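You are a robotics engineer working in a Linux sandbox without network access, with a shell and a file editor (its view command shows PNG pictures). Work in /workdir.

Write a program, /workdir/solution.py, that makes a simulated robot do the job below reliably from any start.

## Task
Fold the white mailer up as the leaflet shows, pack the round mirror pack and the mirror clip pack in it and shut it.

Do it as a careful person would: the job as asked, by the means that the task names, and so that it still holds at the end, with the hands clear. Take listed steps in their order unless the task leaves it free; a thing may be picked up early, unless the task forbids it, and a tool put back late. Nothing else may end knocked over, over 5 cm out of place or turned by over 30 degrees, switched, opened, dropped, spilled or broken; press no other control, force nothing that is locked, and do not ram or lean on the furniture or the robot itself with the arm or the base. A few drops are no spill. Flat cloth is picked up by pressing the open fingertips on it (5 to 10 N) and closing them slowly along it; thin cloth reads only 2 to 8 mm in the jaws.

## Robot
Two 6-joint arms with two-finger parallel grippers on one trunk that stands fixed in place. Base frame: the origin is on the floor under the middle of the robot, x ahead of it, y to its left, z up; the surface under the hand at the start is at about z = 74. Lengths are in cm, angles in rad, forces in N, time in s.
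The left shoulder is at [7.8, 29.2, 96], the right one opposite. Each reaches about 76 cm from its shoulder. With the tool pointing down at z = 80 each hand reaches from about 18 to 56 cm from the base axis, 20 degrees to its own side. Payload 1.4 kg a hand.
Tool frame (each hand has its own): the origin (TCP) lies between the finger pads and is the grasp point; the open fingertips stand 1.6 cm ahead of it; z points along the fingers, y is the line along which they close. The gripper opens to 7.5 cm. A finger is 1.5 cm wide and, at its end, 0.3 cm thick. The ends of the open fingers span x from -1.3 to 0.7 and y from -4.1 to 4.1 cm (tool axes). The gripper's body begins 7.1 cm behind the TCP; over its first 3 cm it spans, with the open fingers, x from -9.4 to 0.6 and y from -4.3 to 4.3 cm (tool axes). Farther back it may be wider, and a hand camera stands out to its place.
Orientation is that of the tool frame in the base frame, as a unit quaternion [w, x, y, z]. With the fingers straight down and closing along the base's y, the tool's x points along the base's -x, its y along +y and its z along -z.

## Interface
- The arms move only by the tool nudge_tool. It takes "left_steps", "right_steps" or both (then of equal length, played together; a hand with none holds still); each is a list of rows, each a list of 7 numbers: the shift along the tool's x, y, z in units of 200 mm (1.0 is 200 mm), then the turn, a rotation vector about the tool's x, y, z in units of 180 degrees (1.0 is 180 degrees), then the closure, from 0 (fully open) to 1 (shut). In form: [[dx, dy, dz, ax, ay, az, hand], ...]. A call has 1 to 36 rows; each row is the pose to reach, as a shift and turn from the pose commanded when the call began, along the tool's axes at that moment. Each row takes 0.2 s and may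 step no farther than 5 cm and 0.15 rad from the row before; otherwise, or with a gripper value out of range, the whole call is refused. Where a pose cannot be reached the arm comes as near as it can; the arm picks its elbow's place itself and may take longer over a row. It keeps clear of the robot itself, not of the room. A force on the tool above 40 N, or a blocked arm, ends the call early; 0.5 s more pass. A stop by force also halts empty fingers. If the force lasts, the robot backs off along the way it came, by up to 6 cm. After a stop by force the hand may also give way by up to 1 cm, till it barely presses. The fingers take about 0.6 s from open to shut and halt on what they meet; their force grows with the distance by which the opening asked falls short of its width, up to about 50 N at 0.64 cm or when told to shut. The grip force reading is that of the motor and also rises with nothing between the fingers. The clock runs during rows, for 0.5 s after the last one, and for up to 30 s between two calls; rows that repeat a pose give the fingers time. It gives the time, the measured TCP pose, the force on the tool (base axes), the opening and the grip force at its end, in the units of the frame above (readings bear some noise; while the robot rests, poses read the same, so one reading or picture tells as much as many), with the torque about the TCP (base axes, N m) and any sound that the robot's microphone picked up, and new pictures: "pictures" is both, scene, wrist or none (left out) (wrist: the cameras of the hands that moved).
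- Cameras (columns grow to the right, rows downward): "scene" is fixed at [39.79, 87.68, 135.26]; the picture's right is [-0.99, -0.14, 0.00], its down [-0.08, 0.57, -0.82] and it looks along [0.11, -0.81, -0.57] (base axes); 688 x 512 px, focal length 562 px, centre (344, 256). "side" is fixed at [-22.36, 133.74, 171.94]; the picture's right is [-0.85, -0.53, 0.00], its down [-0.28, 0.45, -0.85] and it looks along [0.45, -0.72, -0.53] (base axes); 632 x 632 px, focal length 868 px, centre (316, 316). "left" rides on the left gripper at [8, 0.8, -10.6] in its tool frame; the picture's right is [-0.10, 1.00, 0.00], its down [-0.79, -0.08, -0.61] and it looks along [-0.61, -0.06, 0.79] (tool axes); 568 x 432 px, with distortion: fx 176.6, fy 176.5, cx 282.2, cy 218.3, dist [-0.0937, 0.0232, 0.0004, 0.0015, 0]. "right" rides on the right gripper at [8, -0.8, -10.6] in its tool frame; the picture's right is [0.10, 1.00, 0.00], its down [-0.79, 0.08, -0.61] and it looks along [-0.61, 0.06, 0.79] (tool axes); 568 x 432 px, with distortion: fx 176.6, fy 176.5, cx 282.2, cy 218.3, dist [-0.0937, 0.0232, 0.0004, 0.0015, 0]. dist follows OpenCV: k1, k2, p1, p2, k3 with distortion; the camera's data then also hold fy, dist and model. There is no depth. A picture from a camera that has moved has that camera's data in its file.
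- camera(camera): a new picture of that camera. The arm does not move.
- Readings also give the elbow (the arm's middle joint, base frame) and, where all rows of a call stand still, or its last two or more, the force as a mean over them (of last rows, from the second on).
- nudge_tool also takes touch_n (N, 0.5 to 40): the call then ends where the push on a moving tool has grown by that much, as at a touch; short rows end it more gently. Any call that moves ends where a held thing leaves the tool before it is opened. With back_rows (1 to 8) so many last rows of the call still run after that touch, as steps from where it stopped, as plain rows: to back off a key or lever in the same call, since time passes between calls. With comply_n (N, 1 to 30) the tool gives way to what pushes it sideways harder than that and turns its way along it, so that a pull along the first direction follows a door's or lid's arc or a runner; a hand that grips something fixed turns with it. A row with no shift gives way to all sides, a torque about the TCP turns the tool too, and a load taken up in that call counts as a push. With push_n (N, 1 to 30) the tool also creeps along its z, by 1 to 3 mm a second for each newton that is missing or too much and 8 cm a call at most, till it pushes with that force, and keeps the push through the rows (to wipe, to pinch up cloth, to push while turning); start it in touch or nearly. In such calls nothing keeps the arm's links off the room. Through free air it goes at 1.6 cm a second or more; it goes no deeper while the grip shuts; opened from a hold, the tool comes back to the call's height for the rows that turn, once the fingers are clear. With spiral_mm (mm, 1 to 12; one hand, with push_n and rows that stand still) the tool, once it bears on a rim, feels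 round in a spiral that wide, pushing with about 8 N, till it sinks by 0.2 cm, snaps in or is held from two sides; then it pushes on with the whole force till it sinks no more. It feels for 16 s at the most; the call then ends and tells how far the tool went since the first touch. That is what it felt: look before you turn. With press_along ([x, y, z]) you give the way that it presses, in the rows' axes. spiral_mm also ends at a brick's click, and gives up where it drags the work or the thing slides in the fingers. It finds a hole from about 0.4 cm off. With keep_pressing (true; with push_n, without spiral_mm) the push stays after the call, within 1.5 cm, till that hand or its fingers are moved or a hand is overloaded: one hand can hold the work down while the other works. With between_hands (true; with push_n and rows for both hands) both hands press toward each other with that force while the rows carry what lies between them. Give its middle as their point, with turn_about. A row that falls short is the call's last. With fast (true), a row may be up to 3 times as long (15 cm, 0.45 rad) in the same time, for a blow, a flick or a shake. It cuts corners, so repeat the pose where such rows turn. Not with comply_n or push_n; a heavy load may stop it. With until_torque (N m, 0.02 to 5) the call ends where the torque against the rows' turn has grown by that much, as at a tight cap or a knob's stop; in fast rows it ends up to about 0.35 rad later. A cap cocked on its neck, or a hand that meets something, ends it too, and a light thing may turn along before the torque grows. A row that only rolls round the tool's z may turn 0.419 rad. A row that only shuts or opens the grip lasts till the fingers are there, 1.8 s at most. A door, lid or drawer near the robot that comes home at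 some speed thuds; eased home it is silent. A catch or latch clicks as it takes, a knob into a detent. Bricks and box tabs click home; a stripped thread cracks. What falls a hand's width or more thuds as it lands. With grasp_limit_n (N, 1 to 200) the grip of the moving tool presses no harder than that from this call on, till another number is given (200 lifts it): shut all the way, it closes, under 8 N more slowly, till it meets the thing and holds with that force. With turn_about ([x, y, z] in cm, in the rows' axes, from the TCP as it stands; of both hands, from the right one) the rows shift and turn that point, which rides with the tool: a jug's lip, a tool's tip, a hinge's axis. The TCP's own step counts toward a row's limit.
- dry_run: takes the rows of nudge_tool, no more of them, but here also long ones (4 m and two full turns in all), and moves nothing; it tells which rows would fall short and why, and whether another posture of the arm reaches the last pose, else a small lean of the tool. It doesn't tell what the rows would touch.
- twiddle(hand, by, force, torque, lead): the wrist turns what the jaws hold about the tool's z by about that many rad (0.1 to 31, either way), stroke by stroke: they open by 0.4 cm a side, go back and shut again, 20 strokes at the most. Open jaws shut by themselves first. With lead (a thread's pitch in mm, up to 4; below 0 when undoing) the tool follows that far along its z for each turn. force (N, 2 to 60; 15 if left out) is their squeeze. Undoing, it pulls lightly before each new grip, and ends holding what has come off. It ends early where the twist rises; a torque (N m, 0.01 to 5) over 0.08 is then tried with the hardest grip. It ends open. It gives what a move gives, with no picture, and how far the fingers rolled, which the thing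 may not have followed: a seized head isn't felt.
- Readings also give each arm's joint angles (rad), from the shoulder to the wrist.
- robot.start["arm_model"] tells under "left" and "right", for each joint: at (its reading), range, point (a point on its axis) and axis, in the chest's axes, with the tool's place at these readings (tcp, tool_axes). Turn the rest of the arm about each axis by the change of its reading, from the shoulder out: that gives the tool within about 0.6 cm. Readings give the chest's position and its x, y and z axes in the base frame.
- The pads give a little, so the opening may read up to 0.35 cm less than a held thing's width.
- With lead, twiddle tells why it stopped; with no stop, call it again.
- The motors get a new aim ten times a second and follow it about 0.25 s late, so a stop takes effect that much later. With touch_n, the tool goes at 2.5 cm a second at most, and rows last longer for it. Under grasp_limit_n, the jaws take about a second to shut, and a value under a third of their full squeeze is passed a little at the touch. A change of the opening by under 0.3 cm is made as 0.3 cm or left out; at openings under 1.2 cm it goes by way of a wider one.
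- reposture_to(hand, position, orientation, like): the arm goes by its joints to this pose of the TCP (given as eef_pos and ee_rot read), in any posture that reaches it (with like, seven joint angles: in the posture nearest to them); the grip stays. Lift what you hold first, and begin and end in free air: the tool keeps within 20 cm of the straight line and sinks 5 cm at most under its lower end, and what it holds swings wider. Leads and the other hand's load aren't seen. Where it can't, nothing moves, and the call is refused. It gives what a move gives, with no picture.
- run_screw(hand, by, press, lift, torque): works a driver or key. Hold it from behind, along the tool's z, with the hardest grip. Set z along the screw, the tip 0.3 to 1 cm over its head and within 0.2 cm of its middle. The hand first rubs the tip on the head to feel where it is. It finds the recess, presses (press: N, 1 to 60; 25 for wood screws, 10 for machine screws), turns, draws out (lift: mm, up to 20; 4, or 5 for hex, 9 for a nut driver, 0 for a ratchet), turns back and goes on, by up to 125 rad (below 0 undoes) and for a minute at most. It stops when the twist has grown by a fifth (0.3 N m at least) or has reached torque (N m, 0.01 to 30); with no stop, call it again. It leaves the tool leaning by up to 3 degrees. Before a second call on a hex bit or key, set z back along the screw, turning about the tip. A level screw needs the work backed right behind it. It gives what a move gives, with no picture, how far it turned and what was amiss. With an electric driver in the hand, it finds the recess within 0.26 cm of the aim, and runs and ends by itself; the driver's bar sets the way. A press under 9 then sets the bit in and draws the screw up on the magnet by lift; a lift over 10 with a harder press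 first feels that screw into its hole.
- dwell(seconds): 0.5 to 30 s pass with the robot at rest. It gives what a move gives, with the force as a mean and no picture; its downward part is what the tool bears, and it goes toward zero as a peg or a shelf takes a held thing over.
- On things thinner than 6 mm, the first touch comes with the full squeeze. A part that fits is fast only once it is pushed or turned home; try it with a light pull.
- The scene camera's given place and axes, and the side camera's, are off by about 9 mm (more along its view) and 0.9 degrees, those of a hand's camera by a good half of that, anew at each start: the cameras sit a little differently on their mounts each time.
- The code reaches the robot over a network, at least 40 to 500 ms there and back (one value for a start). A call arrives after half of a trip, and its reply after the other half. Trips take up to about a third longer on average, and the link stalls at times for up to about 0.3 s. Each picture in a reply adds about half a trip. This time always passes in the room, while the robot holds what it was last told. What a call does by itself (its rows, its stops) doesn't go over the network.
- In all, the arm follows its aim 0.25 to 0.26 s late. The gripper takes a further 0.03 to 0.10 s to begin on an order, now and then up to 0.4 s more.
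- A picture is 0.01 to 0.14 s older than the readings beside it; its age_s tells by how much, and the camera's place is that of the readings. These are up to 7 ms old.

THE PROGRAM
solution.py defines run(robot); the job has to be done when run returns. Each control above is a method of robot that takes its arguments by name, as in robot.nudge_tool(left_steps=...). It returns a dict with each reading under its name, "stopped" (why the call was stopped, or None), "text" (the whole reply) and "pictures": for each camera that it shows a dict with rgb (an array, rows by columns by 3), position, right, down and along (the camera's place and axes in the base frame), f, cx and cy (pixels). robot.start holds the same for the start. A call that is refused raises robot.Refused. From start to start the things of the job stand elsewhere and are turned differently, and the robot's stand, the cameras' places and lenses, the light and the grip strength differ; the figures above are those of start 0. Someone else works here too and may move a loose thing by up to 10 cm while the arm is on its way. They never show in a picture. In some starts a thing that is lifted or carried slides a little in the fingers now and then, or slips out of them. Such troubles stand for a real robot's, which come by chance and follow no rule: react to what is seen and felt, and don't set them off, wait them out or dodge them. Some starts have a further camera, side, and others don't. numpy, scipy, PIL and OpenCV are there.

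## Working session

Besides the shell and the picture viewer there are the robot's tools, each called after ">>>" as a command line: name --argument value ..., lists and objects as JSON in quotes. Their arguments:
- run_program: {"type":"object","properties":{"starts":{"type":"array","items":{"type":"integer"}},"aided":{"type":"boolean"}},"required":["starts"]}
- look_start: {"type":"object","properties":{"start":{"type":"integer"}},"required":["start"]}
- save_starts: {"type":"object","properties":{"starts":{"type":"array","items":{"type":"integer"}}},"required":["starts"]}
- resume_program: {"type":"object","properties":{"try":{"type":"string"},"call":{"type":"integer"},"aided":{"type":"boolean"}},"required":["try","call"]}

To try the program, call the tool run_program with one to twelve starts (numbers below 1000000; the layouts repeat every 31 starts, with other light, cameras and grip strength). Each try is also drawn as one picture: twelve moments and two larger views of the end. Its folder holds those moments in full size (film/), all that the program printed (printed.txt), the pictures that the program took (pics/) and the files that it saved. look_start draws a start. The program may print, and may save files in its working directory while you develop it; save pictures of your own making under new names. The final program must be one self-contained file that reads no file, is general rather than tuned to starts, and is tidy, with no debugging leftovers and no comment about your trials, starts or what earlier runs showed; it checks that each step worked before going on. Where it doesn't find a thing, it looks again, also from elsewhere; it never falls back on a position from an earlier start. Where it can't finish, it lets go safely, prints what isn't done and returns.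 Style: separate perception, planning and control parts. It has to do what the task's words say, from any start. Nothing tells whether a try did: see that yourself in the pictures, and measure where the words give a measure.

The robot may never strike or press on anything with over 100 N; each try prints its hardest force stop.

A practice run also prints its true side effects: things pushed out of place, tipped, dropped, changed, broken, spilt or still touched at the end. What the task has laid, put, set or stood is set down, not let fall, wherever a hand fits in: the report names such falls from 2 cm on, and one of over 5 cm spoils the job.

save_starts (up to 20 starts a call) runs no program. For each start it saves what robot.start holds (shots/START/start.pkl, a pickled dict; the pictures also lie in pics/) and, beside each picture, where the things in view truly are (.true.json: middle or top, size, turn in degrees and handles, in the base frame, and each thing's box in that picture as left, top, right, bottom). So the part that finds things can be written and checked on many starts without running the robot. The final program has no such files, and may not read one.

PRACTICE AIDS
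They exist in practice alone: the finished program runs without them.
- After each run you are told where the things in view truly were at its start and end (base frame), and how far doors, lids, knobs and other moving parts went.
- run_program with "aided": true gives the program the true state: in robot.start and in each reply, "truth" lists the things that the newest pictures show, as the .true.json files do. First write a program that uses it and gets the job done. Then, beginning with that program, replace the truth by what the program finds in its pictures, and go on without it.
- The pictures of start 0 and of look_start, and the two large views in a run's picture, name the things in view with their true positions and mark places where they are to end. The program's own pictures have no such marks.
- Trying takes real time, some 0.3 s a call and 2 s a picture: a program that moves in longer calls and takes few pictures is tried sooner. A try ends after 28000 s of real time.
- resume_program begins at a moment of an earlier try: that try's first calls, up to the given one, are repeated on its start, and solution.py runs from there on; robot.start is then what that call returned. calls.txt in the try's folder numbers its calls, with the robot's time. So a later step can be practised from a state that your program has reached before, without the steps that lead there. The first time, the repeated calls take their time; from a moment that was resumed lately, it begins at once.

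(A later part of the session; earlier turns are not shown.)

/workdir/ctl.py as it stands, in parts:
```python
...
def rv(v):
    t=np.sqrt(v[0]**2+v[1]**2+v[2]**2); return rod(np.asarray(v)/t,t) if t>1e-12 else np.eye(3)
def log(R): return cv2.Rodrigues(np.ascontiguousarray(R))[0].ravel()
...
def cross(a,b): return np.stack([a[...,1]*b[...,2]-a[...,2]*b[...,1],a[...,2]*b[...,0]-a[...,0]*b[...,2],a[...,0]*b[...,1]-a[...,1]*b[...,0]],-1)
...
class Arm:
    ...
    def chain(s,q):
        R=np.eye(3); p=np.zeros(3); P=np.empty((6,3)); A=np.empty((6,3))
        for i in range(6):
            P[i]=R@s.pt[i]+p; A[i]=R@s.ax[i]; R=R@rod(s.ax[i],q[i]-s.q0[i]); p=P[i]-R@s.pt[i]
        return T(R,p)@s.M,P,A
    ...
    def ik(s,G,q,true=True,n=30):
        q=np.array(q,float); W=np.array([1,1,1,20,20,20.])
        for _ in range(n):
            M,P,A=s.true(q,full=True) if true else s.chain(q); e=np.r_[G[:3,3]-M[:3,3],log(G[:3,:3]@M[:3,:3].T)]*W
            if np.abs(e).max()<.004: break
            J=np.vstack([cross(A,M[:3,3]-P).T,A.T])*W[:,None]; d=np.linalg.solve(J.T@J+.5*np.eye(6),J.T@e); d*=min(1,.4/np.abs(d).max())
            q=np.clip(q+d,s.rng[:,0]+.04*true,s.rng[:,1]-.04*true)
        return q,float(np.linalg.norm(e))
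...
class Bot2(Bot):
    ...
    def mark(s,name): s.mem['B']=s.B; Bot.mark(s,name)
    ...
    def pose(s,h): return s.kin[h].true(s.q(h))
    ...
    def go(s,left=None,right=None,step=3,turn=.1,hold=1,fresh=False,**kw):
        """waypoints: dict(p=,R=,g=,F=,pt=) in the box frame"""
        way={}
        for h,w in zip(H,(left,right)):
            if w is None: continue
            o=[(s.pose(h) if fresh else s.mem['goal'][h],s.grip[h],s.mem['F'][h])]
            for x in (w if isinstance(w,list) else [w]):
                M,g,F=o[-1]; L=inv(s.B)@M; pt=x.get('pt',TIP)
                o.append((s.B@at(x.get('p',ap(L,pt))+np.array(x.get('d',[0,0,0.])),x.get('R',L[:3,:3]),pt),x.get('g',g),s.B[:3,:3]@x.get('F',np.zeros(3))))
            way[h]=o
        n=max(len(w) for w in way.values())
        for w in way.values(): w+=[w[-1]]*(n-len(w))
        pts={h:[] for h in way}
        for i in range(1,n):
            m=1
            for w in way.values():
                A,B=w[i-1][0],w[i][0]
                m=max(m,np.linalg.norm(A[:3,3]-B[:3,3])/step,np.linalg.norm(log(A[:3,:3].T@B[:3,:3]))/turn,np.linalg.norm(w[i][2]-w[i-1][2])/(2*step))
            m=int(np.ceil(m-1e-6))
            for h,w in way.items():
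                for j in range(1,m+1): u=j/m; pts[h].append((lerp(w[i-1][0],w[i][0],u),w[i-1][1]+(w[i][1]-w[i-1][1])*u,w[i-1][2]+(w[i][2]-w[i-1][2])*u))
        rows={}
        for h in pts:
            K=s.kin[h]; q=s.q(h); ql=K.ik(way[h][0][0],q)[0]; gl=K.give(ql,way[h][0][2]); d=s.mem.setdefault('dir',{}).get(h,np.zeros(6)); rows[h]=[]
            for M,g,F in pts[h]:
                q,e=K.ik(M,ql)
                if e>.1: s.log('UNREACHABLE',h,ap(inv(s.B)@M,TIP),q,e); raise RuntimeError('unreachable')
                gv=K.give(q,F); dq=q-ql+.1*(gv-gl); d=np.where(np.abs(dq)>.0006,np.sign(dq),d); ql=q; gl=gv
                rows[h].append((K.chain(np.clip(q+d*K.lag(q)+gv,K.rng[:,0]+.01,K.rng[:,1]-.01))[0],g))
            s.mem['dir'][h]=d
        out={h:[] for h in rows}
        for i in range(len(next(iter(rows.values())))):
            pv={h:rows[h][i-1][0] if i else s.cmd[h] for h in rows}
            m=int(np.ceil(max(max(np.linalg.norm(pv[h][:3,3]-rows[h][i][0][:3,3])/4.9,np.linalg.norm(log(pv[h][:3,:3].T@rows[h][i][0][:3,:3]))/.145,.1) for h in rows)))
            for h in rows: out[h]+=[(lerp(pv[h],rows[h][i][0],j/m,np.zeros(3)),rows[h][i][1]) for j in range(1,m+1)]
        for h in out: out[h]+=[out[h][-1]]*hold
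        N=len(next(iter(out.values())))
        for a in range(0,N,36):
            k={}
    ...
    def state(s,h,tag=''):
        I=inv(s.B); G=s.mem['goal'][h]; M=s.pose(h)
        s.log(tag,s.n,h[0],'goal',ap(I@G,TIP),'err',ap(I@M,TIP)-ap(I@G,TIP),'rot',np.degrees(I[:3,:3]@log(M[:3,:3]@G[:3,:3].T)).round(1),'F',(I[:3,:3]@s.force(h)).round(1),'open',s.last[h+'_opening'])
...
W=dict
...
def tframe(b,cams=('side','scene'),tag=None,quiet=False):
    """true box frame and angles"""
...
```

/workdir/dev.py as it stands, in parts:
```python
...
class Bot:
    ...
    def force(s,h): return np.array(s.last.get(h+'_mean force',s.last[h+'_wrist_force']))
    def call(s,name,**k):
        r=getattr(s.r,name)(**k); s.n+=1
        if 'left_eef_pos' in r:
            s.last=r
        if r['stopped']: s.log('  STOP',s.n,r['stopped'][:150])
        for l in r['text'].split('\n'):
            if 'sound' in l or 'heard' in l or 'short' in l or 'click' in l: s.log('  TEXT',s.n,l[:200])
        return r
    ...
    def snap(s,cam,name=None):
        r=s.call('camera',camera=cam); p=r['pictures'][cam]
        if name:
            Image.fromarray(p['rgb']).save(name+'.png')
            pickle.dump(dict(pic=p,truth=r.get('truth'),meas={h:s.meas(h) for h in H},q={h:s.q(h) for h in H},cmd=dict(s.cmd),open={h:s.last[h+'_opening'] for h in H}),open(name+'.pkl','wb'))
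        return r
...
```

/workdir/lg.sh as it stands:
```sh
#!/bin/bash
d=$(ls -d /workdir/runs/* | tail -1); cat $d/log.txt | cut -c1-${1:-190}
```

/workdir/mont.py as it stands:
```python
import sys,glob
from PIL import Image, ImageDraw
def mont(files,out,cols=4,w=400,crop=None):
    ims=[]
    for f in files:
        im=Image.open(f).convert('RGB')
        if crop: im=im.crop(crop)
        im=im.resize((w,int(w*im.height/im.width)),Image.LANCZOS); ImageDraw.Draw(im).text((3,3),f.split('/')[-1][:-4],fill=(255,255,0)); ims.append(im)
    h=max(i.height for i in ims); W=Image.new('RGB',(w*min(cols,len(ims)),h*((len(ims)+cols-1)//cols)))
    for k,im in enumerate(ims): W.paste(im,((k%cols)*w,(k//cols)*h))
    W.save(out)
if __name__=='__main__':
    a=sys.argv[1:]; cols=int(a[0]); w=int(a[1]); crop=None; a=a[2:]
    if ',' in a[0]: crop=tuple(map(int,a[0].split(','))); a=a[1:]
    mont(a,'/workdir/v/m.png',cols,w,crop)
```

```bash
cd /workdir
cat > geo.py <<'E'
from ctl import *
def mirror(p): return [(x,-y) for x,y in p][::-1]
def sym(p): return p+mirror(p)
EAR=[(6.95,10.5),(13.05,10.5),(12.85,14.2),(11.5,16.65),(7.4,16.65),(6.95,16.3)]
PAN={'base':(None,(0,0),(0,1,0),sym([(6.65,10.83),(-6.65,10.83)])),
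 'fw':('base',(-6.65,0),(0,1,0),sym([(-6.65,10.5),(-13.3,10.5),(-13.3,1),(-12.5,.6)])),
 'bw':('base',(6.65,0),(0,-1,0),sym([(13.37,10.5),(6.65,10.5)])),
 'l':('bw',(13.37,0),(0,-1,0),sym([(26.32,9.72),(13.37,9.72)])),
 'tf':('l',(26.32,0),(0,-1,0),sym([(32.5,7),(31.8,8.4),(30.4,9.1),(26.32,9.1)]))}
for s,n in ((1,'l'),(-1,'r')):
    f=(lambda p:p) if s>0 else mirror
    PAN[n+'fe']=('fw',(0,10.5*s),(s,0,0),f([(-x,y) for x,y in EAR][::-1]))
    PAN[n+'be']=('bw',(0,10.5*s),(s,0,0),f(EAR))
    PAN[n+'lw']=('l',(0,9.72*s),(s,0,0),f([(13.75,9.72),(25.75,9.72),(23.7,15.35),(19,15.35),(17,14.1),(15.2,12.6),(14.2,11.3)]))
    PAN[n+'ow']=('base',(0,10.83*s),(s,0,0),f([(-6.75,10.83),(6.75,10.83),(6.75,17.53),(-6.75,17.53)]))
    PAN[n+'wt']=(n+'ow',(0,17.53*s),(s,0,0),f([(-6.35,17.53),(6.35,17.53),(6.35,18.21),(-6.35,18.21)]))
    PAN[n+'iw']=(n+'wt',(0,18.21*s),(s,0,0),f([(-6.35,18.21),(6.35,18.21),(6.1,24.65),(-6.1,24.65)]))
def frames(a):
    F={}
    for k,(par,h,ax,_) in PAN.items():
        R=rv(np.array(ax)*np.radians(a.get(k,0))); c=np.array([*h,.15]); F[k]=(F[par] if par else np.eye(4))@T(R,c-R@c)
    return F
def hexa(a,b,n=(5,4,9)):
    """box a=(x0,x1,y0,y1,z) lofted to b"""
    o=[]
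    for w in np.linspace(0,1,n[2]):
        c=np.array(a)*(1-w)+np.array(b)*w
        o+=[(x,y,c[4]) for x in np.linspace(c[0],c[1],n[0]) for y in np.linspace(c[2],c[3],n[1])]
    return np.array(o)
FING=hexa((-1.05,.45,0,.3,1.6),(-7,.7,0,2.6,-7.1),(7,3,18))
def gripper(h,g):
    w=3.75*(1-g); c=.8 if h=='left' else -.8
    cyl=np.array([(-4.4+3.2*np.cos(t),3.2*np.sin(t),z) for t in np.arange(0,6.28,.4) for z in np.arange(-10,-23,-1.5)])
    return {'f+':FING+[0,w,0],'f-':FING*[1,-1,1]-[0,w,0],'body':hexa((-9.4,.6,-4.3,4.3,-7.1),(-9.4,.6,-4.3,4.3,-10.1),(9,8,3)),'wrist':cyl,
      'cam':np.r_[hexa((7,10.5,c-1.4,c+1.4,-10),(7,10.5,c-1.4,c+1.4,-13.5),(3,3,3)),hexa((-2,8,-.7,.7,-12),(-2,8,-.7,.7,-13.5),(9,2,2))]}
def pdist(P,poly):
    A=np.array(poly); Bv=np.roll(A,-1,0)-A; d=P[:,None,:2]-A; t=np.clip((d*Bv).sum(2)/(Bv*Bv).sum(1),0,1); e=np.linalg.norm(d-t[...,None]*Bv,axis=2).min(1)
    c=((A[:,1]>P[:,None,1])!=(A[:,1]+Bv[:,1]>P[:,None,1]))&(d[...,0]<Bv[:,0]*d[...,1]/np.where(Bv[:,1]==0,1e-9,Bv[:,1])); e[c.sum(1)%2==1]=0
    return np.hypot(e,np.maximum(np.abs(P[:,2]-.15)-.15,0))
def near(h,M,g,a,lim=1.):
    F=frames(a); o=[]
    for n,P in gripper(h,g).items():
        P=ap(M,P)
        if P[:,2].min()<lim: o.append(f'{n}:table={P[:,2].min():.1f}')
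        for k in PAN:
            if k=='base' or (abs(F[k][2,2])>.999 and abs(F[k][2,3])<.05): continue
            d=pdist(ap(inv(F[k]),P),PAN[k][3]).min()
            if d<lim: o.append(f'{n}:{k}={d:.1f}')
    return ' '.join(o)
_st=None
def arms():
    global _st
    if _st is None:
        s=pickle.load(open('/workdir/shots/1/start.pkl','rb')); _st={h:Arm(s['arm_model'][h],np.array(s['chest position'])) for h in H}
    return _st
def reach(h,M,X=36,y=0,yaw=0):
    K=arms()[h]; G=T(Rz(yaw),[X,y,74])@M; best=None
    for r in (0,-1.3,1.3):
        q,e=K.ik(G,K.q0*[0,1,1,0,0,0]+[-.5 if h=='left' else .5,.5,0,.5,0,r],true=False,n=60)
        if best is None or e<best[1]-.01: best=(q,e)
    q,e=best; _,P,_=K.chain(q); m=np.minimum(q-K.rng[:,0],K.rng[:,1]-q)
    return f"{'OK' if e<.1 else 'NO%.1f'%e} q{np.degrees(q).round().astype(int)} ext{np.linalg.norm(P[3]-P[1]):.0f} m{np.degrees(m.min()):.0f}@{m.argmin()} wz{P[3][2]-74:.0f}"
def check(h,p,R,g,a,pt=TIP,X=36,lim=1.,tag=''):
    M=at(p,R,pt); print(tag,np.round(p,1),reach(h,M,X),'|',near(h,M,g,a,lim))
def tool(z,y):
    z=np.array(z,float)/np.linalg.norm(z); y=np.array(y,float); y=y-z*(y@z); y/=np.linalg.norm(y); return np.c_[np.cross(y,z),y,z]
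E
cat > t.py <<'E'
from geo import *
K=arms()['left']; print(np.degrees(K.rng).round()); print(K.pt, K.M[:3,3])
# wing clamp
for X in (33,36):
  for bw,l,w in [(0,0,30),(30,-10,30),(60,-20,30),(90,-30,30),(120,-40,30),(145,-40,30),(145,-40,0),(88,-22,0)]:
    a=dict(bw=bw,l=l,llw=w); F=frames(a)['llw']
    psi=np.radians(25)
    R=F[:3,:3]@tool([np.sin(psi),-np.cos(psi),0],[0,0,-1])
    check('left',ap(F,[20.5,11.8,.15]),R,.95,a,X=X,tag=f'{bw} {l} {w}')
E
python3 t.py
```

```text
[[-148.  173.]
 [ -88.  118.]
 [   2.  175.]
 [ -88.   88.]
 [   2.  178.]
 [-118.  118.]]
[[  6.01  30.01  91.91]
 [  7.91  29.39  96.  ]
 [ 14.96  27.08 121.34]
 [ 38.85  19.27 119.22]
 [ 42.65  18.03 111.85]
 [ 38.9   19.21 108.29]] [34.53 19.05 95.18]
0 0 30 [20.5 11.5  1.2] OK q[  4  57 103 -26  41  40] ext37 m39@4 wz15 | f+:table=0.6 f+:llw=0.0 f-:llw=0.0
30 -10 30 [18.8 11.5  6.9] OK q[  4  47 121 -53  42  39] ext31 m35@3 wz17 | f+:llw=0.0 f-:llw=0.0
60 -20 30 [14.8 11.5 11.3] OK q[  5  43 138 -85  43  37] ext24 m3@3 wz17 | f+:llw=0.0 f-:llw=0.0
90 -30 30 [ 9.3 11.5 13.6] NO19.0 q[  6  47 160 -88  44  34] ext15 m0@3 wz15 | f+:llw=0.0 f-:llw=0.0 cam:table=0.9
120 -40 30 [ 3.5 11.5 13.2] NO27.8 q[173 118 160 -22 155 118] ext15 m0@0 wz7 | f+:llw=0.0 f-:llw=0.0 cam:table=-2.3
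145 -40 30 [-1.7 11.5 10.6] NO28.2 q[-34 101 170 -88   2 -52] ext11 m0@3 wz11 | f+:llw=0.0 f-:llw=0.0 wrist:table=-1.1 cam:table=-6.3
145 -40 0 [-0.7 11.8 10.9] NO36.6 q[  -2  107   76   88    2 -118] ext44 m0@3 wz-11 | f+:llw=0.0 f-:llw=0.0 cam:table=-4.9
88 -22 0 [ 9.8 11.8 13.4] NO44.6 q[  0  77 149 -88  24  90] ext20 m0@3 wz6 | f+:llw=0.0 f-:llw=0.0 cam:table=-2.3
0 0 30 [20.5 11.5  1.2] OK q[  3  61  93 -20  41  40] ext40 m39@4 wz15 | f+:table=0.6 f+:llw=0.0 f-:llw=0.0
30 -10 30 [18.8 11.5  6.9] OK q[  4  50 112 -48  42  39] ext34 m40@4 wz17 | f+:llw=0.0 f-:llw=0.0
60 -20 30 [14.8 11.5 11.3] OK q[  4  45 130 -79  43  37] ext27 m9@3 wz17 | f+:llw=0.0 f-:llw=0.0
90 -30 30 [ 9.3 11.5 13.6] NO14.8 q[  5  49 150 -88  43  34] ext19 m0@3 wz14 | f+:llw=0.0 f-:llw=0.0 cam:table=0.9
120 -40 30 [ 3.5 11.5 13.2] NO39.0 q[  6  62 175 -88  42  31] ext8 m0@2 wz16 | f+:llw=0.0 f-:llw=0.0 cam:table=-2.3
145 -40 30 [-1.7 11.5 10.6] NO47.6 q[  6 112  90  88  24   5] ext41 m0@3 wz-13 | f+:llw=0.0 f-:llw=0.0 wrist:table=-1.1 cam:table=-6.3
145 -40 0 [-0.7 11.8 10.9] NO31.4 q[   0  101   66   88    2 -118] ext46 m0@3 wz-6 | f+:llw=0.0 f-:llw=0.0 cam:table=-4.9
88 -22 0 [ 9.8 11.8 13.4] NO37.4 q[  0  79 129 -88  25  90] ext28 m0@3 wz3 | f+:llw=0.0 f-:llw=0.0 cam:table=-2.3
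```

```bash
cd /workdir && cat > t.py <<'E'
from geo import *
for X,ps,w,ys in [(35,-15,30,-1),(35,-25,30,-1),(35,-10,10,-1),(35,-25,30,1)]:
  print('--',X,ps,w,ys)
  for bw,l in [(0,0),(45,-15),(90,-30),(120,-40),(145,-40),(88,-22)]:
    a=dict(bw=bw,l=l,llw=w if bw else 30); F=frames(a)['llw']
    psi=np.radians(ps)
    R=F[:3,:3]@tool([np.sin(psi),-np.cos(psi),0],[0,0,-ys])
    check('left',ap(F,[20.,11.8,.15]),R,.95,a,X=X,tag=f'{bw} {l} {w}')
E
python3 t.py | sed 's/f.:llw=0.0//g'
```

```text
-- 35 -15 30 -1
0 0 30 [20.  11.5  1.2] NO14.7 q[  2  83  40  82  32 118] ext50 m0@5 wz17 |  f-:table=0.7 
45 -15 30 [16.6 11.5  9.1] NO15.1 q[  2  46  98  31  33 118] ext38 m0@5 wz24 |  
90 -30 30 [ 9.1 11.5 13.1] NO15.3 q[  3  27 139 -21  35 118] ext24 m0@5 wz23 |  
120 -40 30 [ 3.4 11.5 12.7] NO15.1 q[  4  36 158 -69  37 118] ext16 m0@5 wz18 |  
145 -40 30 [-1.6 11.5 10.1] NO21.5 q[  1  80 175 -88  22 118] ext8 m0@2 wz14 |  
88 -22 30 [ 8.6 11.5 13.3] NO15.2 q[  3  28 142 -31  35 118] ext22 m0@5 wz22 |  
-- 35 -25 30 -1
0 0 30 [20.  11.5  1.2] NO16.4 q[  3  97  10  88  39 118] ext52 m0@3 wz18 |  f-:table=0.6 
45 -15 30 [16.6 11.5  9.1] NO10.9 q[  3  53  79  57  38 118] ext44 m0@5 wz26 |  
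90 -30 30 [ 9.1 11.5 13.1] NO11.4 q[  4  23 129   6  40 118] ext28 m0@5 wz27 |  
120 -40 30 [ 3.4 11.5 12.7] NO11.5 q[  5  20 155 -36  42 118] ext17 m0@5 wz23 |  
145 -40 30 [-1.6 11.5 10.1] NO11.4 q[  5  58 170 -88  39 118] ext11 m0@3 wz15 |  
88 -22 30 [ 8.6 11.5 13.3] NO11.4 q[  4  22 134  -3  40 118] ext26 m0@5 wz27 |  
-- 35 -10 10 -1
0 0 10 [20.  11.5  1.2] NO17.5 q[  2  73  61  62  31 118] ext47 m0@5 wz17 |  f-:table=0.7 
45 -15 10 [17.  11.8  8.5] NO5.8 q[  0  64  78  55  14 118] ext44 m0@5 wz18 |  
90 -30 10 [ 9.7 11.8 12.8] NO5.7 q[  0  42 118   7  14 118] ext32 m0@5 wz21 |  
120 -40 10 [ 4.1 11.8 12.6] NO5.7 q[  0  39 138 -30  14 118] ext24 m0@5 wz18 |  
145 -40 10 [-0.9 11.8 10.3] NO5.8 q[  0  55 149 -83  14 118] ext19 m0@5 wz12 |  
88 -22 10 [ 9.3 11.8 13.1] NO5.7 q[  0  41 121  -1  14 118] ext31 m0@5 wz20 |  
-- 35 -25 30 1
0 0 30 [20.  11.5  1.2] NO9.0 q[  5 101   2  88  34 -23] ext51 m0@2 wz17 | f+:table=0.6   body:table=-0.5
45 -15 30 [16.6 11.5  9.1] OK q[  6  75  29  81  37 -26] ext51 m7@3 wz29 |  
90 -30 30 [ 9.1 11.5 13.1] OK q[  9  24 110  19  42 -24] ext34 m40@4 wz33 |  
120 -40 30 [ 3.4 11.5 12.7] OK q[ 12   6 144 -16  46 -23] ext22 m31@2 wz30 |  
145 -40 30 [-1.6 11.5 10.1] OK q[ 18  18 173 -80  55 -26] ext9 m2@2 wz22 |  
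88 -22 30 [ 8.6 11.5 13.3] OK q[  9  20 117  11  43 -24] ext32 m41@4 wz33 |  
```

```bash
cd /workdir && cat > ops.py <<'E'
from geo import *
Z=np.array([0,0,1.])
def hold(b,h,p,R,F=10,g=1,z=4):
    b.go(**{h:[W(p=[*p,z],R=R,g=g),W(p=[*p,1])]}); b.go(**{h:W(p=[*p,0],F=[0,0,-F])},step=.7)
def lift(b,h,c,o,L,R,angles=(10,20,30,40,50,60),pre=3.5,gap=.8,dbg=False,z0=5):
    c=np.array([*c,0.]); o=np.array([*o,0.]); pt=np.array([-.3,3.75*np.sign(R[:,1]@o),1.6])
    def go(*w,**k): 
        b.go(**{h:[W(pt=pt,**x) for x in w]},**k)
        if dbg: b.log('   ',((b.tip(h,pt)-c)@np.c_[o,Z]).round(2),((b.B[:3,:3].T@b.force(h))@np.c_[o,Z]).round(1))
    go(W(p=c+o*(L+gap)+z0*Z,R=R,g=0),W(p=c+o*(L+gap)+Z))
    go(W(p=c+o*(L+gap)-.1*Z,F=-3*Z),step=.5)
    go(W(p=c+o*L-.1*Z,F=-3*Z-o*(3+pre)),step=.5)
    go(W(F=-1.5*Z-o*(1+pre)),step=.5)
    w=[]
    for t in np.radians(angles):
        u=o*np.cos(t)+Z*np.sin(t); n=Z*np.cos(t)-o*np.sin(t)
        w.append(W(p=c+u*L-.15*n,F=-pre*u+.8*n))
    go(*w,step=.5)
    return pt
E
cat > solution.py <<'E'
import sys; sys.path.insert(0,'/workdir')
from ops import *
def run(robot):
    b=Bot2(robot,'/workdir/runs/016_start1/m1.pkl'); b.B=tframe(b)
    b.go(left=W(p=[0,18,8]))
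    hold(b,'right',(0,-4),ori(30,60,15))
    for lam,x in ((0,0),):
        pt=lift(b,'left',(x,18.21),(0,1),6.5,ori(0,-90,lam),dbg=True); tframe(b,('left',)); b.snap('side','s0')
        b.go(left=W(d=[0,5,0])); tframe(b,('left',)); b.go(left=W(d=[0,0,5]))
    b.go(right=W(d=[0,0,3]))
    hold(b,'right',(18,-5),ori(30,30,20))
    pt=lift(b,'left',(20.5,9.72),(0,1),5.63,ori(0,-20,20),dbg=True); tframe(b,('left',)); b.snap('side','s1')
    b.go(left=W(d=[0,4,0])); tframe(b,('left',)); b.go(left=W(d=[0,0,5]),right=W(d=[0,0,3]))
    b.mark('m2')
E
```

```text
(no output)
```

>>> resume_program --try "016_start1" --call 125 --aided true

```text
start 1: the program crashed; ended at 145 s after 29 calls; force stops 1, the hardest at 40 N; side effects: none; picture: runs/017_start1/film.png
truly, at the start (base frame, cm): white mailer middle [41.9, 0.4, 74.1], turned -102.0 degrees; round mirror pack middle [47.3, 37.3, 75.0], turned 138.0 degrees; white mailer inside top [42.3, 0.3, 74.3], turned -102.0 degrees; mirror clip pack middle [47.7, -33.3, 75.0], turned -54.0 degrees; white mailer right front ear middle [29.4, -10.8, 74.1], turned to -0.0 degrees (shut 90.0, open 0.0); white mailer left front ear middle [35.0, 15.6, 74.1], turned to -0.0 degrees (shut 90.0, open 0.0); white mailer right outer wall middle [38.9, -13.5, 74.1], turned to 0.0 degrees (shut 90.0, open 0.0); white mailer right wall top middle [38.1, -17.1, 74.1], turned to 0.0 degrees (shut 90.0, open 0.0); white mailer left wall top middle [45.6, 17.9, 74.1], turned to 0.0 degrees (shut 90.0, open 0.0); white mailer left outer wall middle [44.8, 14.3, 74.1], turned to 0.0 degrees (shut 90.0, open 0.0); white mailer right inner wall middle [37.4, -20.7, 74.1], turned to 0.0 degrees (shut 90.0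, open 0.0); white mailer left inner wall middle [46.3, 21.4, 74.1], turned to 0.0 degrees (shut 90.0, open 0.0); white mailer front wall middle [32.1, 2.4, 74.1], turned to 0.0 degrees (shut 90.0, open 0.0); white mailer right back ear middle [48.7, -14.9, 74.1], turned to 0.0 degrees (shut 90.0, open 0.0); white mailer left back ear middle [54.3, 11.5, 74.1], turned to 0.0 degrees (shut 90.0, open 0.0); white mailer back wall middle [51.7, -1.7, 74.1], turned to -0.0 degrees (shut 90.0, open 0.0)
truly, at the end (base frame, cm): white mailer middle [36.5, -0.2, 74.2], turned -92.0 degrees; round mirror pack middle [47.3, 37.3, 75.0], turned 138.0 degrees; white mailer inside top [36.9, -0.2, 74.3], turned -92.0 degrees; mirror clip pack middle [47.7, -33.3, 75.0], turned -54.0 degrees; white mailer lid middle [56.3, -0.9, 74.2], turned to 0.2 degrees (shut 90.0, open 0.0); white mailer right lid wing middle [56.0, -13.1, 74.2], turned to 0.1 degrees (shut 90.0, open 0.0); white mailer back wall middle [46.5, -0.6, 74.2], turned to -0.2 degrees (shut 90.0, open 0.0); white mailer right back ear middle [45.9, -14.0, 74.2], turned to 0.0 degrees (shut 90.0, open 0.0); white mailer left inner wall middle [37.2, 21.3, 74.2], turned to -0.7 degrees (shut 90.0, open 0.0); white mailer left wall top middle [37.1, 17.7, 74.2], turned to -0.6 degrees (shut 90.0, open 0.0); white mailer tuck flap middle [65.8, -1.2, 74.2], turned to 0.0 degrees (shut 90.0, open 0.0); white mailer left outer wall middle [37.0, 14.0, 74.2], turned to 0.7 degrees (shut 90.0, open 0.0); white mailer left lid wing middle [56.9, 11.3, 74.2], turned to 0.0 degrees (shut 90.0, open 0.0); white mailer right outer wall middle [36.0, -14.4, 74.2], turned to 0.0 degrees (shut 90.0, open 0.0); white mailer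 left back ear middle [46.8, 12.9, 74.2], turned to 0.0 degrees (shut 90.0, open 0.0); white mailer left front ear middle [27.1, 13.6, 74.2], turned to 0.0 degrees (shut 90.0, open 0.0)
truly, parts that move: white mailer right front ear turns from 90 (shut) to 0 (open) degrees: -0 at the start, -0 to -0 on the way, 0 at the end; white mailer left front ear turns from 90 (shut) to 0 (open) degrees: -0 at the start, -0 to -0 on the way, 0 at the end; white mailer right outer wall turns from 90 (shut) to 0 (open) degrees: 0 at the start, 0 to 0 on the way, 0 at the end; white mailer right wall top turns from 90 (shut) to 0 (open) degrees: 0 at the start, 0 to 0 on the way, 0 at the end; white mailer left wall top turns from 90 (shut) to 0 (open) degrees: 0 at the start, -0.7 to 14.6 on the way, -0.6 at the end; white mailer left outer wall turns from 90 (shut) to 0 (open) degrees: 0 at the start, 0 to 10.7 on the way, 0.7 at the end; white mailer right inner wall turns from 90 (shut) to 0 (open) degrees: 0 at the start, 0 to 0 on the way, 0 at the end; white mailer left inner wall turns from 90 (shut) to 0 (open) degrees: 0 at the start, -0.7 to 13.9 on the way, -0.7 at the end
Traceback (most recent call last):
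  File "solution.py", line 11, in run
    hold(b,'right',(18,-5),ori(30,30,20))
    ~~~~^^^^^^^^^^^^^^^^^^^^^^^^^^^^^^^^^
  File "/workdir/ops.py", line 4, in hold
    b.go(**{h:[W(p=[*p,z],R=R,g=g),W(p=[*p,1])]}); b.go(**{h:W(p=[*p,0],F=[0,0,-F])},step=.7)
    ~~~~^^^^^^^^^^^^^^^^^^^^^^^^^^^^^^^^^^^^^^^^^
  File "/workdir/ctl.py", line 103, in go
    if r['stopped']: raise RuntimeError('stopped')
                     ^^^^^^^^^^^^^^^^^^^^^^^^^^^^^
RuntimeError: stopped
```

```bash
cd /workdir && ./lg.sh
```

```text
T 127 [36.5 -0.2] -2.0 
    [7.49 0.75] [0. 2.]
    [7.46 0.03] [0.3 7.7]
    [ 6.04 -0.13] [8.5 6.2]
    [ 6.11 -0.09] [6.1 5.2]
    [4.52 5.51] [ 4.5 -2.1]
T 144 [36.5 -0.2] -2.0 liw=14 low=10 lwt=15
T 148 [36.5 -0.2] -2.0 
  STOP 154 stopped in row 8 (right hand): the force on the tool passed its limit at 40 N (the readings are from after the stop); the commanded pose is now the me
```

```bash
cd /workdir && python3 - <<'E'
s=open('ctl.py').read()
s=s.replace("o=[(s.pose(h) if fresh else s.mem['goal'][h],s.grip[h],s.mem['F'][h])]","o=[(s.pose(h) if fresh else s.mem['goal'][h],s.grip[h],s.mem['F'][h],step)]")
s=s.replace("M,g,F=o[-1]; L=","M,g,F,_=o[-1]; L=")
s=s.replace("s.B[:3,:3]@x.get('F',np.zeros(3))))","s.B[:3,:3]@x.get('F',np.zeros(3)),x.get('v',step)))")
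s=s.replace("m=max(m,np.linalg.norm(A[:3,3]-B[:3,3])/step,np.linalg.norm(log(A[:3,:3].T@B[:3,:3]))/turn,np.linalg.norm(w[i][2]-w[i-1][2])/(2*step))","v=w[i][3]; m=max(m,np.linalg.norm(A[:3,3]-B[:3,3])/v,np.linalg.norm(log(A[:3,:3].T@B[:3,:3]))/min(turn,.08*v),np.linalg.norm(w[i][2]-w[i-1][2])/(3*v))")
open('ctl.py','w').write(s)
s=open('ops.py').read()
s=s.replace("b.go(**{h:[W(p=[*p,z],R=R,g=g),W(p=[*p,1])]}); b.go(**{h:W(p=[*p,0],F=[0,0,-F])},step=.7)","b.go(**{h:[W(p=[*p,z],R=R,g=g),W(p=[*p,1.2],v=1),W(p=[*p,0],v=.4),W(F=[0,0,-F],v=1)]})")
s=s.replace("W(p=c+o*(L+gap)+Z))","W(p=c+o*(L+gap)+Z,v=1))")
s=s.replace("def lift(b,h,c,o,L,R,angles=(10,20,30,40,50,60),","def lift(b,h,c,o,L,R,angles=(10,20,30,40,50,60),path=None,")
open('ops.py','w').write(s)
E
cat > solution.py <<'E'
import sys; sys.path.insert(0,'/workdir')
from ops import *
def run(robot):
    b=Bot2(robot,'/workdir/runs/016_start1/m1.pkl'); b.B=tframe(b)
    b.go(left=W(p=[10,20,8]))
    hold(b,'right',(16,-5),ori(30,30,20)); b.state('right')
    pt=lift(b,'left',(20.5,9.72),(0,1),5.63,ori(0,0,15),angles=(10,20,30,40,50,60,70),dbg=True); tframe(b,('left',)); b.snap('side','s1')
    b.go(left=W(d=[0,5,0],v=1)); tframe(b,('left',)); b.go(left=W(d=[0,0,5]),right=W(d=[0,0,3]))
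    b.mark('m2')
    hold(b,'right',(-1,-4),ori(30,60,25)); b.B=tframe(b,('left','side'))
    b.mark('m3')
    w=b.ang['llw']; psi=np.radians(20)
    def P(bw,l,w,out=0):
        F=frames(dict(bw=bw,l=l,llw=w))['llw']; R=F[:3,:3]@tool([np.sin(psi),-np.cos(psi),0],[0,0,-1])
        return dict(p=ap(F,[20.5,12.3,.15])-out*R[:,2],R=R)
    b.go(left=[W(**P(0,0,w,9),g=.65),W(**P(0,0,w,0),v=.7)]); b.state('left'); b.snap('side','s2')
    b.go(left=W(g=1),hold=3); b.state('left'); tframe(b,('left',))
    for bw,l in ((15,-5),(30,-10),(45,-20),(60,-30),(80,-45),(100,-60)):
        b.go(left=W(**P(bw,l,w),v=1)); b.state('left'); tframe(b,('side',))
    b.snap('side','s3'); b.call('dwell',seconds=20)
    b.go(left=W(g=0),hold=3); tframe(b); b.go(left=W(**P(80,-45,w,10)),step=1); tframe(b); b.snap('side','s4'); b.mark('m4')
E
```

```text
(no output)
```

>>> resume_program --try "016_start1" --call 125 --aided true

```text
start 1: the program crashed; ended at 134 s after 14 calls; force stops 0; side effects: mailer lid is still touched; mailer left dust is still touched; picture: runs/018_start1/film.png
truly, at the start (base frame, cm): white mailer middle [41.9, 0.4, 74.1], turned -102.0 degrees; round mirror pack middle [47.3, 37.3, 75.0], turned 138.0 degrees; white mailer inside top [42.3, 0.3, 74.3], turned -102.0 degrees; mirror clip pack middle [47.7, -33.3, 75.0], turned -54.0 degrees; white mailer right front ear middle [29.4, -10.8, 74.1], turned to -0.0 degrees (shut 90.0, open 0.0); white mailer left front ear middle [35.0, 15.6, 74.1], turned to -0.0 degrees (shut 90.0, open 0.0); white mailer right outer wall middle [38.9, -13.5, 74.1], turned to 0.0 degrees (shut 90.0, open 0.0); white mailer right wall top middle [38.1, -17.1, 74.1], turned to 0.0 degrees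 (shut 90.0, open 0.0); white mailer left wall top middle [45.6, 17.9, 74.1], turned to 0.0 degrees (shut 90.0, open 0.0); white mailer left outer wall middle [44.8, 14.3, 74.1], turned to 0.0 degrees (shut 90.0, open 0.0); white mailer right inner wall middle [37.4, -20.7, 74.1], turned to 0.0 degrees (shut 90.0, open 0.0); white mailer left inner wall middle [46.3, 21.4, 74.1], turned to 0.0 degrees (shut 90.0, open 0.0); white mailer front wall middle [32.1, 2.4, 74.1], turned to 0.0 degrees (shut 90.0, open 0.0); white mailer right back ear middle [48.7, -14.9, 74.1], turned to 0.0 degrees (shut 90.0, open 0.0); white mailer left back ear middle [54.3, 11.5, 74.1], turned to 0.0 degrees (shut 90.0, open 0.0); white mailer back wall middle [51.7, -1.7, 74.1], turned to -0.0 degrees (shut 90.0, open 0.0)
truly, at the end (base frame, cm): white mailer middle [36.5, -0.2, 74.2], turned -92.0 degrees; round mirror pack middle [47.3, 37.3, 75.0], turned 138.0 degrees; white mailer inside top [36.9, -0.2, 74.3], turned -92.0 degrees; mirror clip pack middle [47.7, -33.3, 75.0], turned -54.0 degrees; white mailer left lid wing middle [56.9, 11.3, 74.2], turned to 0.1 degrees (shut 90.0, open 0.0); white mailer lid middle [56.3, -0.9, 74.1], turned to 0.1 degrees (shut 90.0, open 0.0); white mailer back wall middle [46.5, -0.5, 74.1], turned to -0.0 degrees (shut 90.0, open 0.0); white mailer right lid wing middle [56.1, -13.1, 74.2], turned to 0.2 degrees (shut 90.0, open 0.0); white mailer right back ear middle [45.9, -14.0, 74.2], turned to 0.1 degrees (shut 90.0, open 0.0); white mailer left back ear middle [46.8, 13.0, 74.2], turned to 0.1 degrees (shut 90.0, open 0.0); white mailer tuck flap middle [65.8, -1.2, 74.2], turned to 0.0 degrees (shut 90.0, open 0.0); white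 mailer right outer wall middle [36.0, -14.4, 74.2], turned to 0.0 degrees (shut 90.0, open 0.0); white mailer right wall top middle [35.9, -18.1, 74.2], turned to 0.0 degrees (shut 90.0, open 0.0); white mailer left outer wall middle [37.0, 14.0, 74.2], turned to 0.0 degrees (shut 90.0, open 0.0); white mailer left wall top middle [37.1, 17.7, 74.2], turned to 0.0 degrees (shut 90.0, open 0.0); white mailer left inner wall middle [37.2, 21.3, 74.2], turned to 0.0 degrees (shut 90.0, open 0.0)
truly, parts that move: white mailer right front ear turns from 90 (shut) to 0 (open) degrees: -0 at the start, -0 to -0 on the way, 0 at the end; white mailer left front ear turns from 90 (shut) to 0 (open) degrees: -0 at the start, -0 to -0 on the way, 0 at the end; white mailer right outer wall turns from 90 (shut) to 0 (open) degrees: 0 at the start, 0 to 0 on the way, 0 at the end; white mailer right wall top turns from 90 (shut) to 0 (open) degrees: 0 at the start, 0 to 0 on the way, 0 at the end; white mailer left wall top turns from 90 (shut) to 0 (open) degrees: 0 at the start, 0 to 0 on the way, 0 at the end; white mailer left outer wall turns from 90 (shut) to 0 (open) degrees: 0 at the start, 0 to 0 on the way, 0 at the end; white mailer right inner wall turns from 90 (shut) to 0 (open) degrees: 0 at the start, 0 to 0 on the way, 0 at the end; white mailer left inner wall turns from 90 (shut) to 0 (open) degrees: 0 at the start, 0 to 0 on the way, 0 at the end
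Traceback (most recent call last):
  File "solution.py", line 7, in run
    pt=lift(b,'left',(20.5,9.72),(0,1),5.63,ori(0,0,15),angles=(10,20,30,40,50,60,70),dbg=True); tframe(b,('left',)); b.snap('side','s1')
  File "/workdir/ops.py", line 18, in lift
    go(*w,step=.5)
    ~~^^^^^^^^^^^^
  File "/workdir/ops.py", line 8, in go
    b.go(**{h:[W(pt=pt,**x) for x in w]},**k)
    ~~~~^^^^^^^^^^^^^^^^^^^^^^^^^^^^^^^^^^^^^
  File "/workdir/ctl.py", line 85, in go
    if e>.1: s.log('UNREACHABLE',h,ap(inv(s.B)@M,TIP),q,e); raise RuntimeError('unreachable')
                                                            ^^^^^^^^^^^^^^^^^^^^^^^^^^^^^^^^^
RuntimeError: unreachable
```

```bash
cd /workdir && ./lg.sh; python3 mont.py 4 380 150,60,600,480 runs/018_start1/s?.png
```

```text
T 127 [36.5 -0.2] -2.0 
 131 r goal [16. -5. -0.] err [-0.35 -0.11  0.25] rot [-0.4  0.7  0. ] F [-0.   0.8 14.9] open 0.0
    [6.48 0.7 ] [0.1 3. ]
    [6.44 0.51] [-0.8 11.7]
    [5.17 0.44] [9.9 5.5]
    [5.34 0.48] [7.7 5.9]
UNREACHABLE left [20.5   8.48  5.02] [0.43 1.41 0.22 1.25 1.68 0.36] 0.1630424334130768Traceback (most recent call last):
  File "/workdir/mont.py", line 15, in <module>
    mont(a,'/workdir/v/m.png',cols,w,crop)
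    ~~~~^^^^^^^^^^^^^^^^^^^^^^^^^^^^^^^^^^
  File "/workdir/mont.py", line 6, in mont
    im=Image.open(f).convert('RGB')
       ~~~~~~~~~~^^^
    fp = builtins.open(filename, "rb")
FileNotFoundError: [Errno 2] No such file or directory: 'runs/018_start1/s?.png'
```

```bash
cd /workdir && cat >> ctl.py <<'E'
class Fake:
    """kinematics only: catches unreachable rows and python errors"""
    class Refused(Exception): pass
    def __init__(s,ang={}): s.ang=ang; s.start=None
def _fake_call(s,name,**k):
    s.n+=1; return dict(text='',stopped=None)
def fake(fn,ang={}):
    import builtins,sys
    Bot2.call=_fake_call; Bot2.meas=lambda s,h:s.cmd[h]; Bot2.force=lambda s,h:np.zeros(3); Bot2.snap=lambda *a,**k:None; Bot2.mark=lambda *a:None; Bot2.state=lambda *a,**k:None
    def q(s,h):
        Q=s.mem.setdefault('fq',{}); K=s.kin[h]; q0=Q.get(h,K.q0); Q[h]=K.ik(s.cmd[h],q0,true=False,n=60)[0]; return Q[h]
    Bot2.q=q; Bot2.log=lambda s,*a: print(*a) if a and a[0] in('UNREACHABLE','LOW') else None
    global FAKE; FAKE=ang; os.chdir('/workdir/v'); fn(Fake()); print('fake ok')
FAKE=None
_tf=tframe
def tframe(b,*a,**k):
    if FAKE is not None:
        import collections; b.ang=collections.defaultdict(float,FAKE); return b.B
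    return _tf(b,*a,**k)
E
cat > fk.py <<'E'
import sys,ctl,json
import solution
ctl.fake(solution.run,json.loads(sys.argv[1]) if len(sys.argv)>1 else {})
E
python3 - <<'E'
s=open('/workdir/ctl.py').read()
s=s.replace("            s.mem['dir'][h]=d\n","            s.mem['dir'][h]=d; s.mem.setdefault('fq',{})[h]=q\n")
open('/workdir/ctl.py','w').write(s)
E
cat > t.py <<'E'
from geo import *
import itertools
K=arms()['left']; G=gripper('left',.95); PTS=np.r_[G['body'],G['cam'],G['wrist']]
res=[]
for X,Y,al,ps,ys,w0,w1,lm in itertools.product((32,36),(0,-5),(0,12,24),(-35,-25,-15,0,15),(1,-1),(30,40),(0,30),(-35,-55)):
    B=T(Rz(al),[X,Y,74]); worst=99; q=None; why=''
    for bw in (0,30,60,90,120,145):
        u=bw/145; a=dict(bw=bw,l=lm*u,llw=w0+(w1-w0)*min(1,1.5*u)); F=frames(a)['llw']; psi=np.radians(ps)
        M=at(ap(F,[20.5,12.3,.15]),F[:3,:3]@tool([np.sin(psi),-np.cos(psi),0],[0,0,-ys]))
        if q is None: q,e=min((K.ik(B@M,[0,1,1.6,0,.7,r],true=False,n=25) for r in (-1,1)),key=lambda t:t[1])
        else: q,e=K.ik(B@M,q,true=False,n=25)
        m=np.degrees(np.minimum(q-K.rng[:,0],K.rng[:,1]-q)); m[2]-=15
        z=ap(M,PTS)[:,2].min()*10; v=min(m.min(),z) if e<.1 else -e
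        if v<worst: worst=v; why=(bw,int(m.argmin()) if m.min()<z else 'z')
        if worst<=0: break
    res.append((round(worst,1),X,Y,al,ps,ys,w0,w1,lm,why))
res.sort(key=lambda t:-t[0])
for r in res[:14]: print(r)
for al in (0,12):
  print([r for r in res if r[3]==al][:4])
E
time python3 t.py
```

```text
(np.float64(0.0), 32, -5, 24, 15, 1, 30, 0, -35, (30, 3))
(-0.2, 32, 0, 0, 0, 1, 30, 0, -55, (90, 4))
(-0.2, 32, 0, 12, 0, 1, 40, 0, -35, (90, 3))
(-0.2, 36, -5, 0, 0, 1, 40, 0, -35, (0, 2))
(-0.2, 36, -5, 0, 0, 1, 40, 0, -55, (0, 2))
(-0.2, 36, -5, 0, 0, 1, 40, 30, -35, (0, 2))
(-0.2, 36, -5, 0, 0, 1, 40, 30, -55, (0, 2))
(-0.2, 36, -5, 24, 15, -1, 30, 0, -35, (0, 5))
(-0.2, 36, -5, 24, 15, -1, 30, 0, -55, (0, 5))
(-0.2, 36, -5, 24, 15, -1, 30, 30, -35, (0, 5))
(-0.2, 36, -5, 24, 15, -1, 30, 30, -55, (0, 5))
(-0.3, 32, 0, 0, 0, 1, 30, 0, -35, (90, 4))
(-0.3, 32, -5, 12, 0, 1, 30, 0, -55, (90, 3))
(-0.3, 36, 0, 0, 0, 1, 40, 0, -35, (0, 2))
[(-0.2, 32, 0, 0, 0, 1, 30, 0, -55, (90, 4)), (-0.2, 36, -5, 0, 0, 1, 40, 0, -35, (0, 2)), (-0.2, 36, -5, 0, 0, 1, 40, 0, -55, (0, 2)), (-0.2, 36, -5, 0, 0, 1, 40, 30, -35, (0, 2))]
[(-0.2, 32, 0, 12, 0, 1, 40, 0, -35, (90, 3)), (-0.3, 32, -5, 12, 0, 1, 30, 0, -55, (90, 3)), (-0.3, 36, -5, 12, -15, 1, 40, 0, -35, (0, 2)), (-0.3, 36, -5, 12, -15, 1, 40, 0, -55, (0, 2))]
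real	0m9.047s
user	0m8.817s
sys	0m0.102s
```

```bash
cd /workdir && cat > t.py <<'E'
from geo import *
import itertools
K=arms()['left']; G=gripper('left',.95); PTS=np.r_[G['body'],G['cam'],G['wrist']]
def margin(B,M,q):
    if q is None: q,e=min((K.ik(B@M,[0,1,1.6,0,.7,r],true=False,n=30) for r in (-1,1)),key=lambda t:t[1])
    else: q,e=K.ik(B@M,q,true=False,n=40)
    m=np.degrees(np.minimum(q-K.rng[:,0],K.rng[:,1]-q)); m[2]=min(m[2]-5,np.degrees(q[2])-25); m[4]-=5
    z=ap(M,PTS)[:,2].min()*10; return q,(min(m.min(),z) if e<.1 else -e),(int(m.argmin()) if m.min()<z else 'z')
for X in (34,38):
  for ys,ps in itertools.product((1,-1),(-45,-30,-15,0,15,30)):
    row=[]
    for w in (10,30):
      s=''
      for bw in range(0,165,12):
        a=dict(bw=bw,l=-35*bw/155,llw=w); F=frames(a)['llw']; psi=np.radians(ps)
        M=at(ap(F,[20.5,12.3,.15]),F[:3,:3]@tool([np.sin(psi),-np.cos(psi),0],[0,0,-ys]))
        q,v,why=margin(T(p=[X,0,74]),M,None); s+='#' if v>6 else str(why)
      row.append(s)
    print(X,ys,ps,*row)
E
time python3 t.py
```

```text
34 1 -45 z222223######2 z22223######22
34 1 -30 z22223######22 2222#######222
34 1 -15 z222########22 222#######222z
34 1 0 z44444444433zz #########322zz
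34 1 15 zz##3333zzzzzz ######3332zzzz
34 1 30 zzzzzzzzzzzzzz ####333zzzzzzz
34 -1 -45 z22323#######2 55525555555522
34 -1 -30 z2333########2 55355555555222
34 -1 -15 zz355555555553 5555555555322z
34 -1 0 zz55555553444z 555555553324zz
34 -1 15 zzzz3334444zzz 5555533344zzzz
34 -1 30 zzzzzzzzzzzzzz zz533344zzzzzz
38 1 -45 z222222######2 z22222#######2
38 1 -30 z22222#######2 22222#######22
38 1 -15 z2222########3 2222#######32z
38 1 0 z24444444433zz 2########332zz
38 1 15 zz###333zzzzzz #######33zzzzz
38 1 30 zzzzzzzzzzzzzz #####33zzzzzzz
38 -1 -45 z222223####### 22552555555552
38 -1 -30 z22233######## 22535555555532
38 -1 -15 zz235555555553 5555555555533z
38 -1 0 zz55555553344z 555555553334zz
38 -1 15 zzzz3334444zzz 5555553334zzzz
38 -1 30 zzzzzz2zzzzzzz zz553330zzzzzz
real	0m6.345s
user	0m6.037s
sys	0m0.152s
```

```bash
cd /workdir && cat > t.py <<'E'
from geo import *
import itertools
K=arms()['left']; G=gripper('left',.95); PTS=np.r_[G['body'],G['cam'],G['wrist']]
def margin(B,M,q):
    if q is None: q,e=min((K.ik(B@M,[0,1,1.6,0,.7,r],true=False,n=30) for r in (-1,1)),key=lambda t:t[1])
    else: q,e=K.ik(B@M,q,true=False,n=40)
    m=np.degrees(np.minimum(q-K.rng[:,0],K.rng[:,1]-q)); m[2]=min(m[2]-5,np.degrees(q[2])-25); m[4]-=5
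    z=ap(M,PTS)[:,2].min()*10; return q,(min(m.min(),z) if e<.1 else -e),(int(m.argmin()) if m.min()<z else 'z')
for X,Y in ((29,0),(33,0),(37,0),(33,5)):
    q=None; print(X,Y)
    for bw,l,w,ps in [(0,0,40,8),(30,-5,35,4),(60,-15,30,-8),(90,-25,20,-22),(120,-35,5,-30),(140,-40,-5,-30),(156,-42,-10,-30),(90,-20,0,-30)]:
        a=dict(bw=bw,l=l,llw=w); F=frames(a)['llw']; psi=np.radians(ps)
        M=at(ap(F,[20.5,12.3,.15]),F[:3,:3]@tool([np.sin(psi),-np.cos(psi),0],[0,0,-1]))
        q,v,why=margin(T(p=[X,Y,74]),M,q); print('  ',bw,np.degrees(q).round(),round(v),why,near('left',M,.95,a,2).replace('f+:llw=0.0','').replace('f-:llw=0.0','') if X==29 else '')
E
time python3 t.py
```

```text
29 0
   0 [ 5. 55. 89. 18. 42. 17.] 35 4 f+:table=1.4  f-:table=1.9 
   30 [  4.  37. 114.  -8.  38.  12.] 31 4  
   60 [  5.  25. 122.  -2.  33.  -6.] 26 4  
   90 [  6.  14. 127.  14.  32. -34.] 25 4  
   120 [  9.   6. 136.  21.  32. -64.] 25 4  
   140 [ 10.   0. 147.  15.  32. -81.] 23 2  
   156 [ 13.  -6. 160.  -1.  35. -86.] 10 2  
   90 [  6.  31. 101.  57.  28. -78.] 21 4  
33 0
   0 [ 5. 63. 73. 27. 42. 16.] 35 4 
   30 [  4.  43. 102.  -1.  37.  11.] 30 4 
   60 [  4.  31. 111.   3.  33.  -7.] 26 4 
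   90 [  5.  22. 116.  18.  31. -36.] 24 4 
   120 [  8.  14. 126.  25.  32. -66.] 25 4 
   140 [  9.   9. 137.  19.  32. -83.] 25 4 
   156 [ 11.   3. 151.   2.  34. -90.] 19 2 
   90 [  6.  39.  87.  64.  29. -79.] 22 4 
37 0
   0 [ 4. 73. 50. 39. 42. 16.] 25 2 
   30 [ 4. 50. 88.  6. 37. 11.] 30 4 
   60 [ 4. 38. 99.  9. 33. -7.] 26 4 
   90 [  5.  29. 104.  23.  31. -37.] 24 4 
   120 [  7.  22. 115.  29.  31. -67.] 24 4 
   140 [  8.  16. 127.  23.  31. -85.] 24 4 
   156 [  9.  11. 141.   6.  34. -93.] 25 5 
   90 [  5.  48.  71.  72.  29. -80.] 16 3 
33 5
   0 [-1. 64. 70. 35. 40.  8.] 33 4 
   30 [-3. 44. 99.  8. 34.  2.] 27 4 
   60 [ -3.  32. 107.  16.  30. -19.] 23 4 
   90 [ -3.  24. 111.  34.  29. -51.] 22 4 
   120 [ -2.  17. 121.  42.  30. -84.] 23 4 
   140 [  -2.   12.  132.   38.   30. -104.] 14 5 
   156 [  -2.    6.  146.   24.   31. -113.] 5 5 
   90 [ -1.  42.  83.  77.  31. -93.] 11 3 
real	0m0.988s
user	0m0.879s
sys	0m0.129s
```

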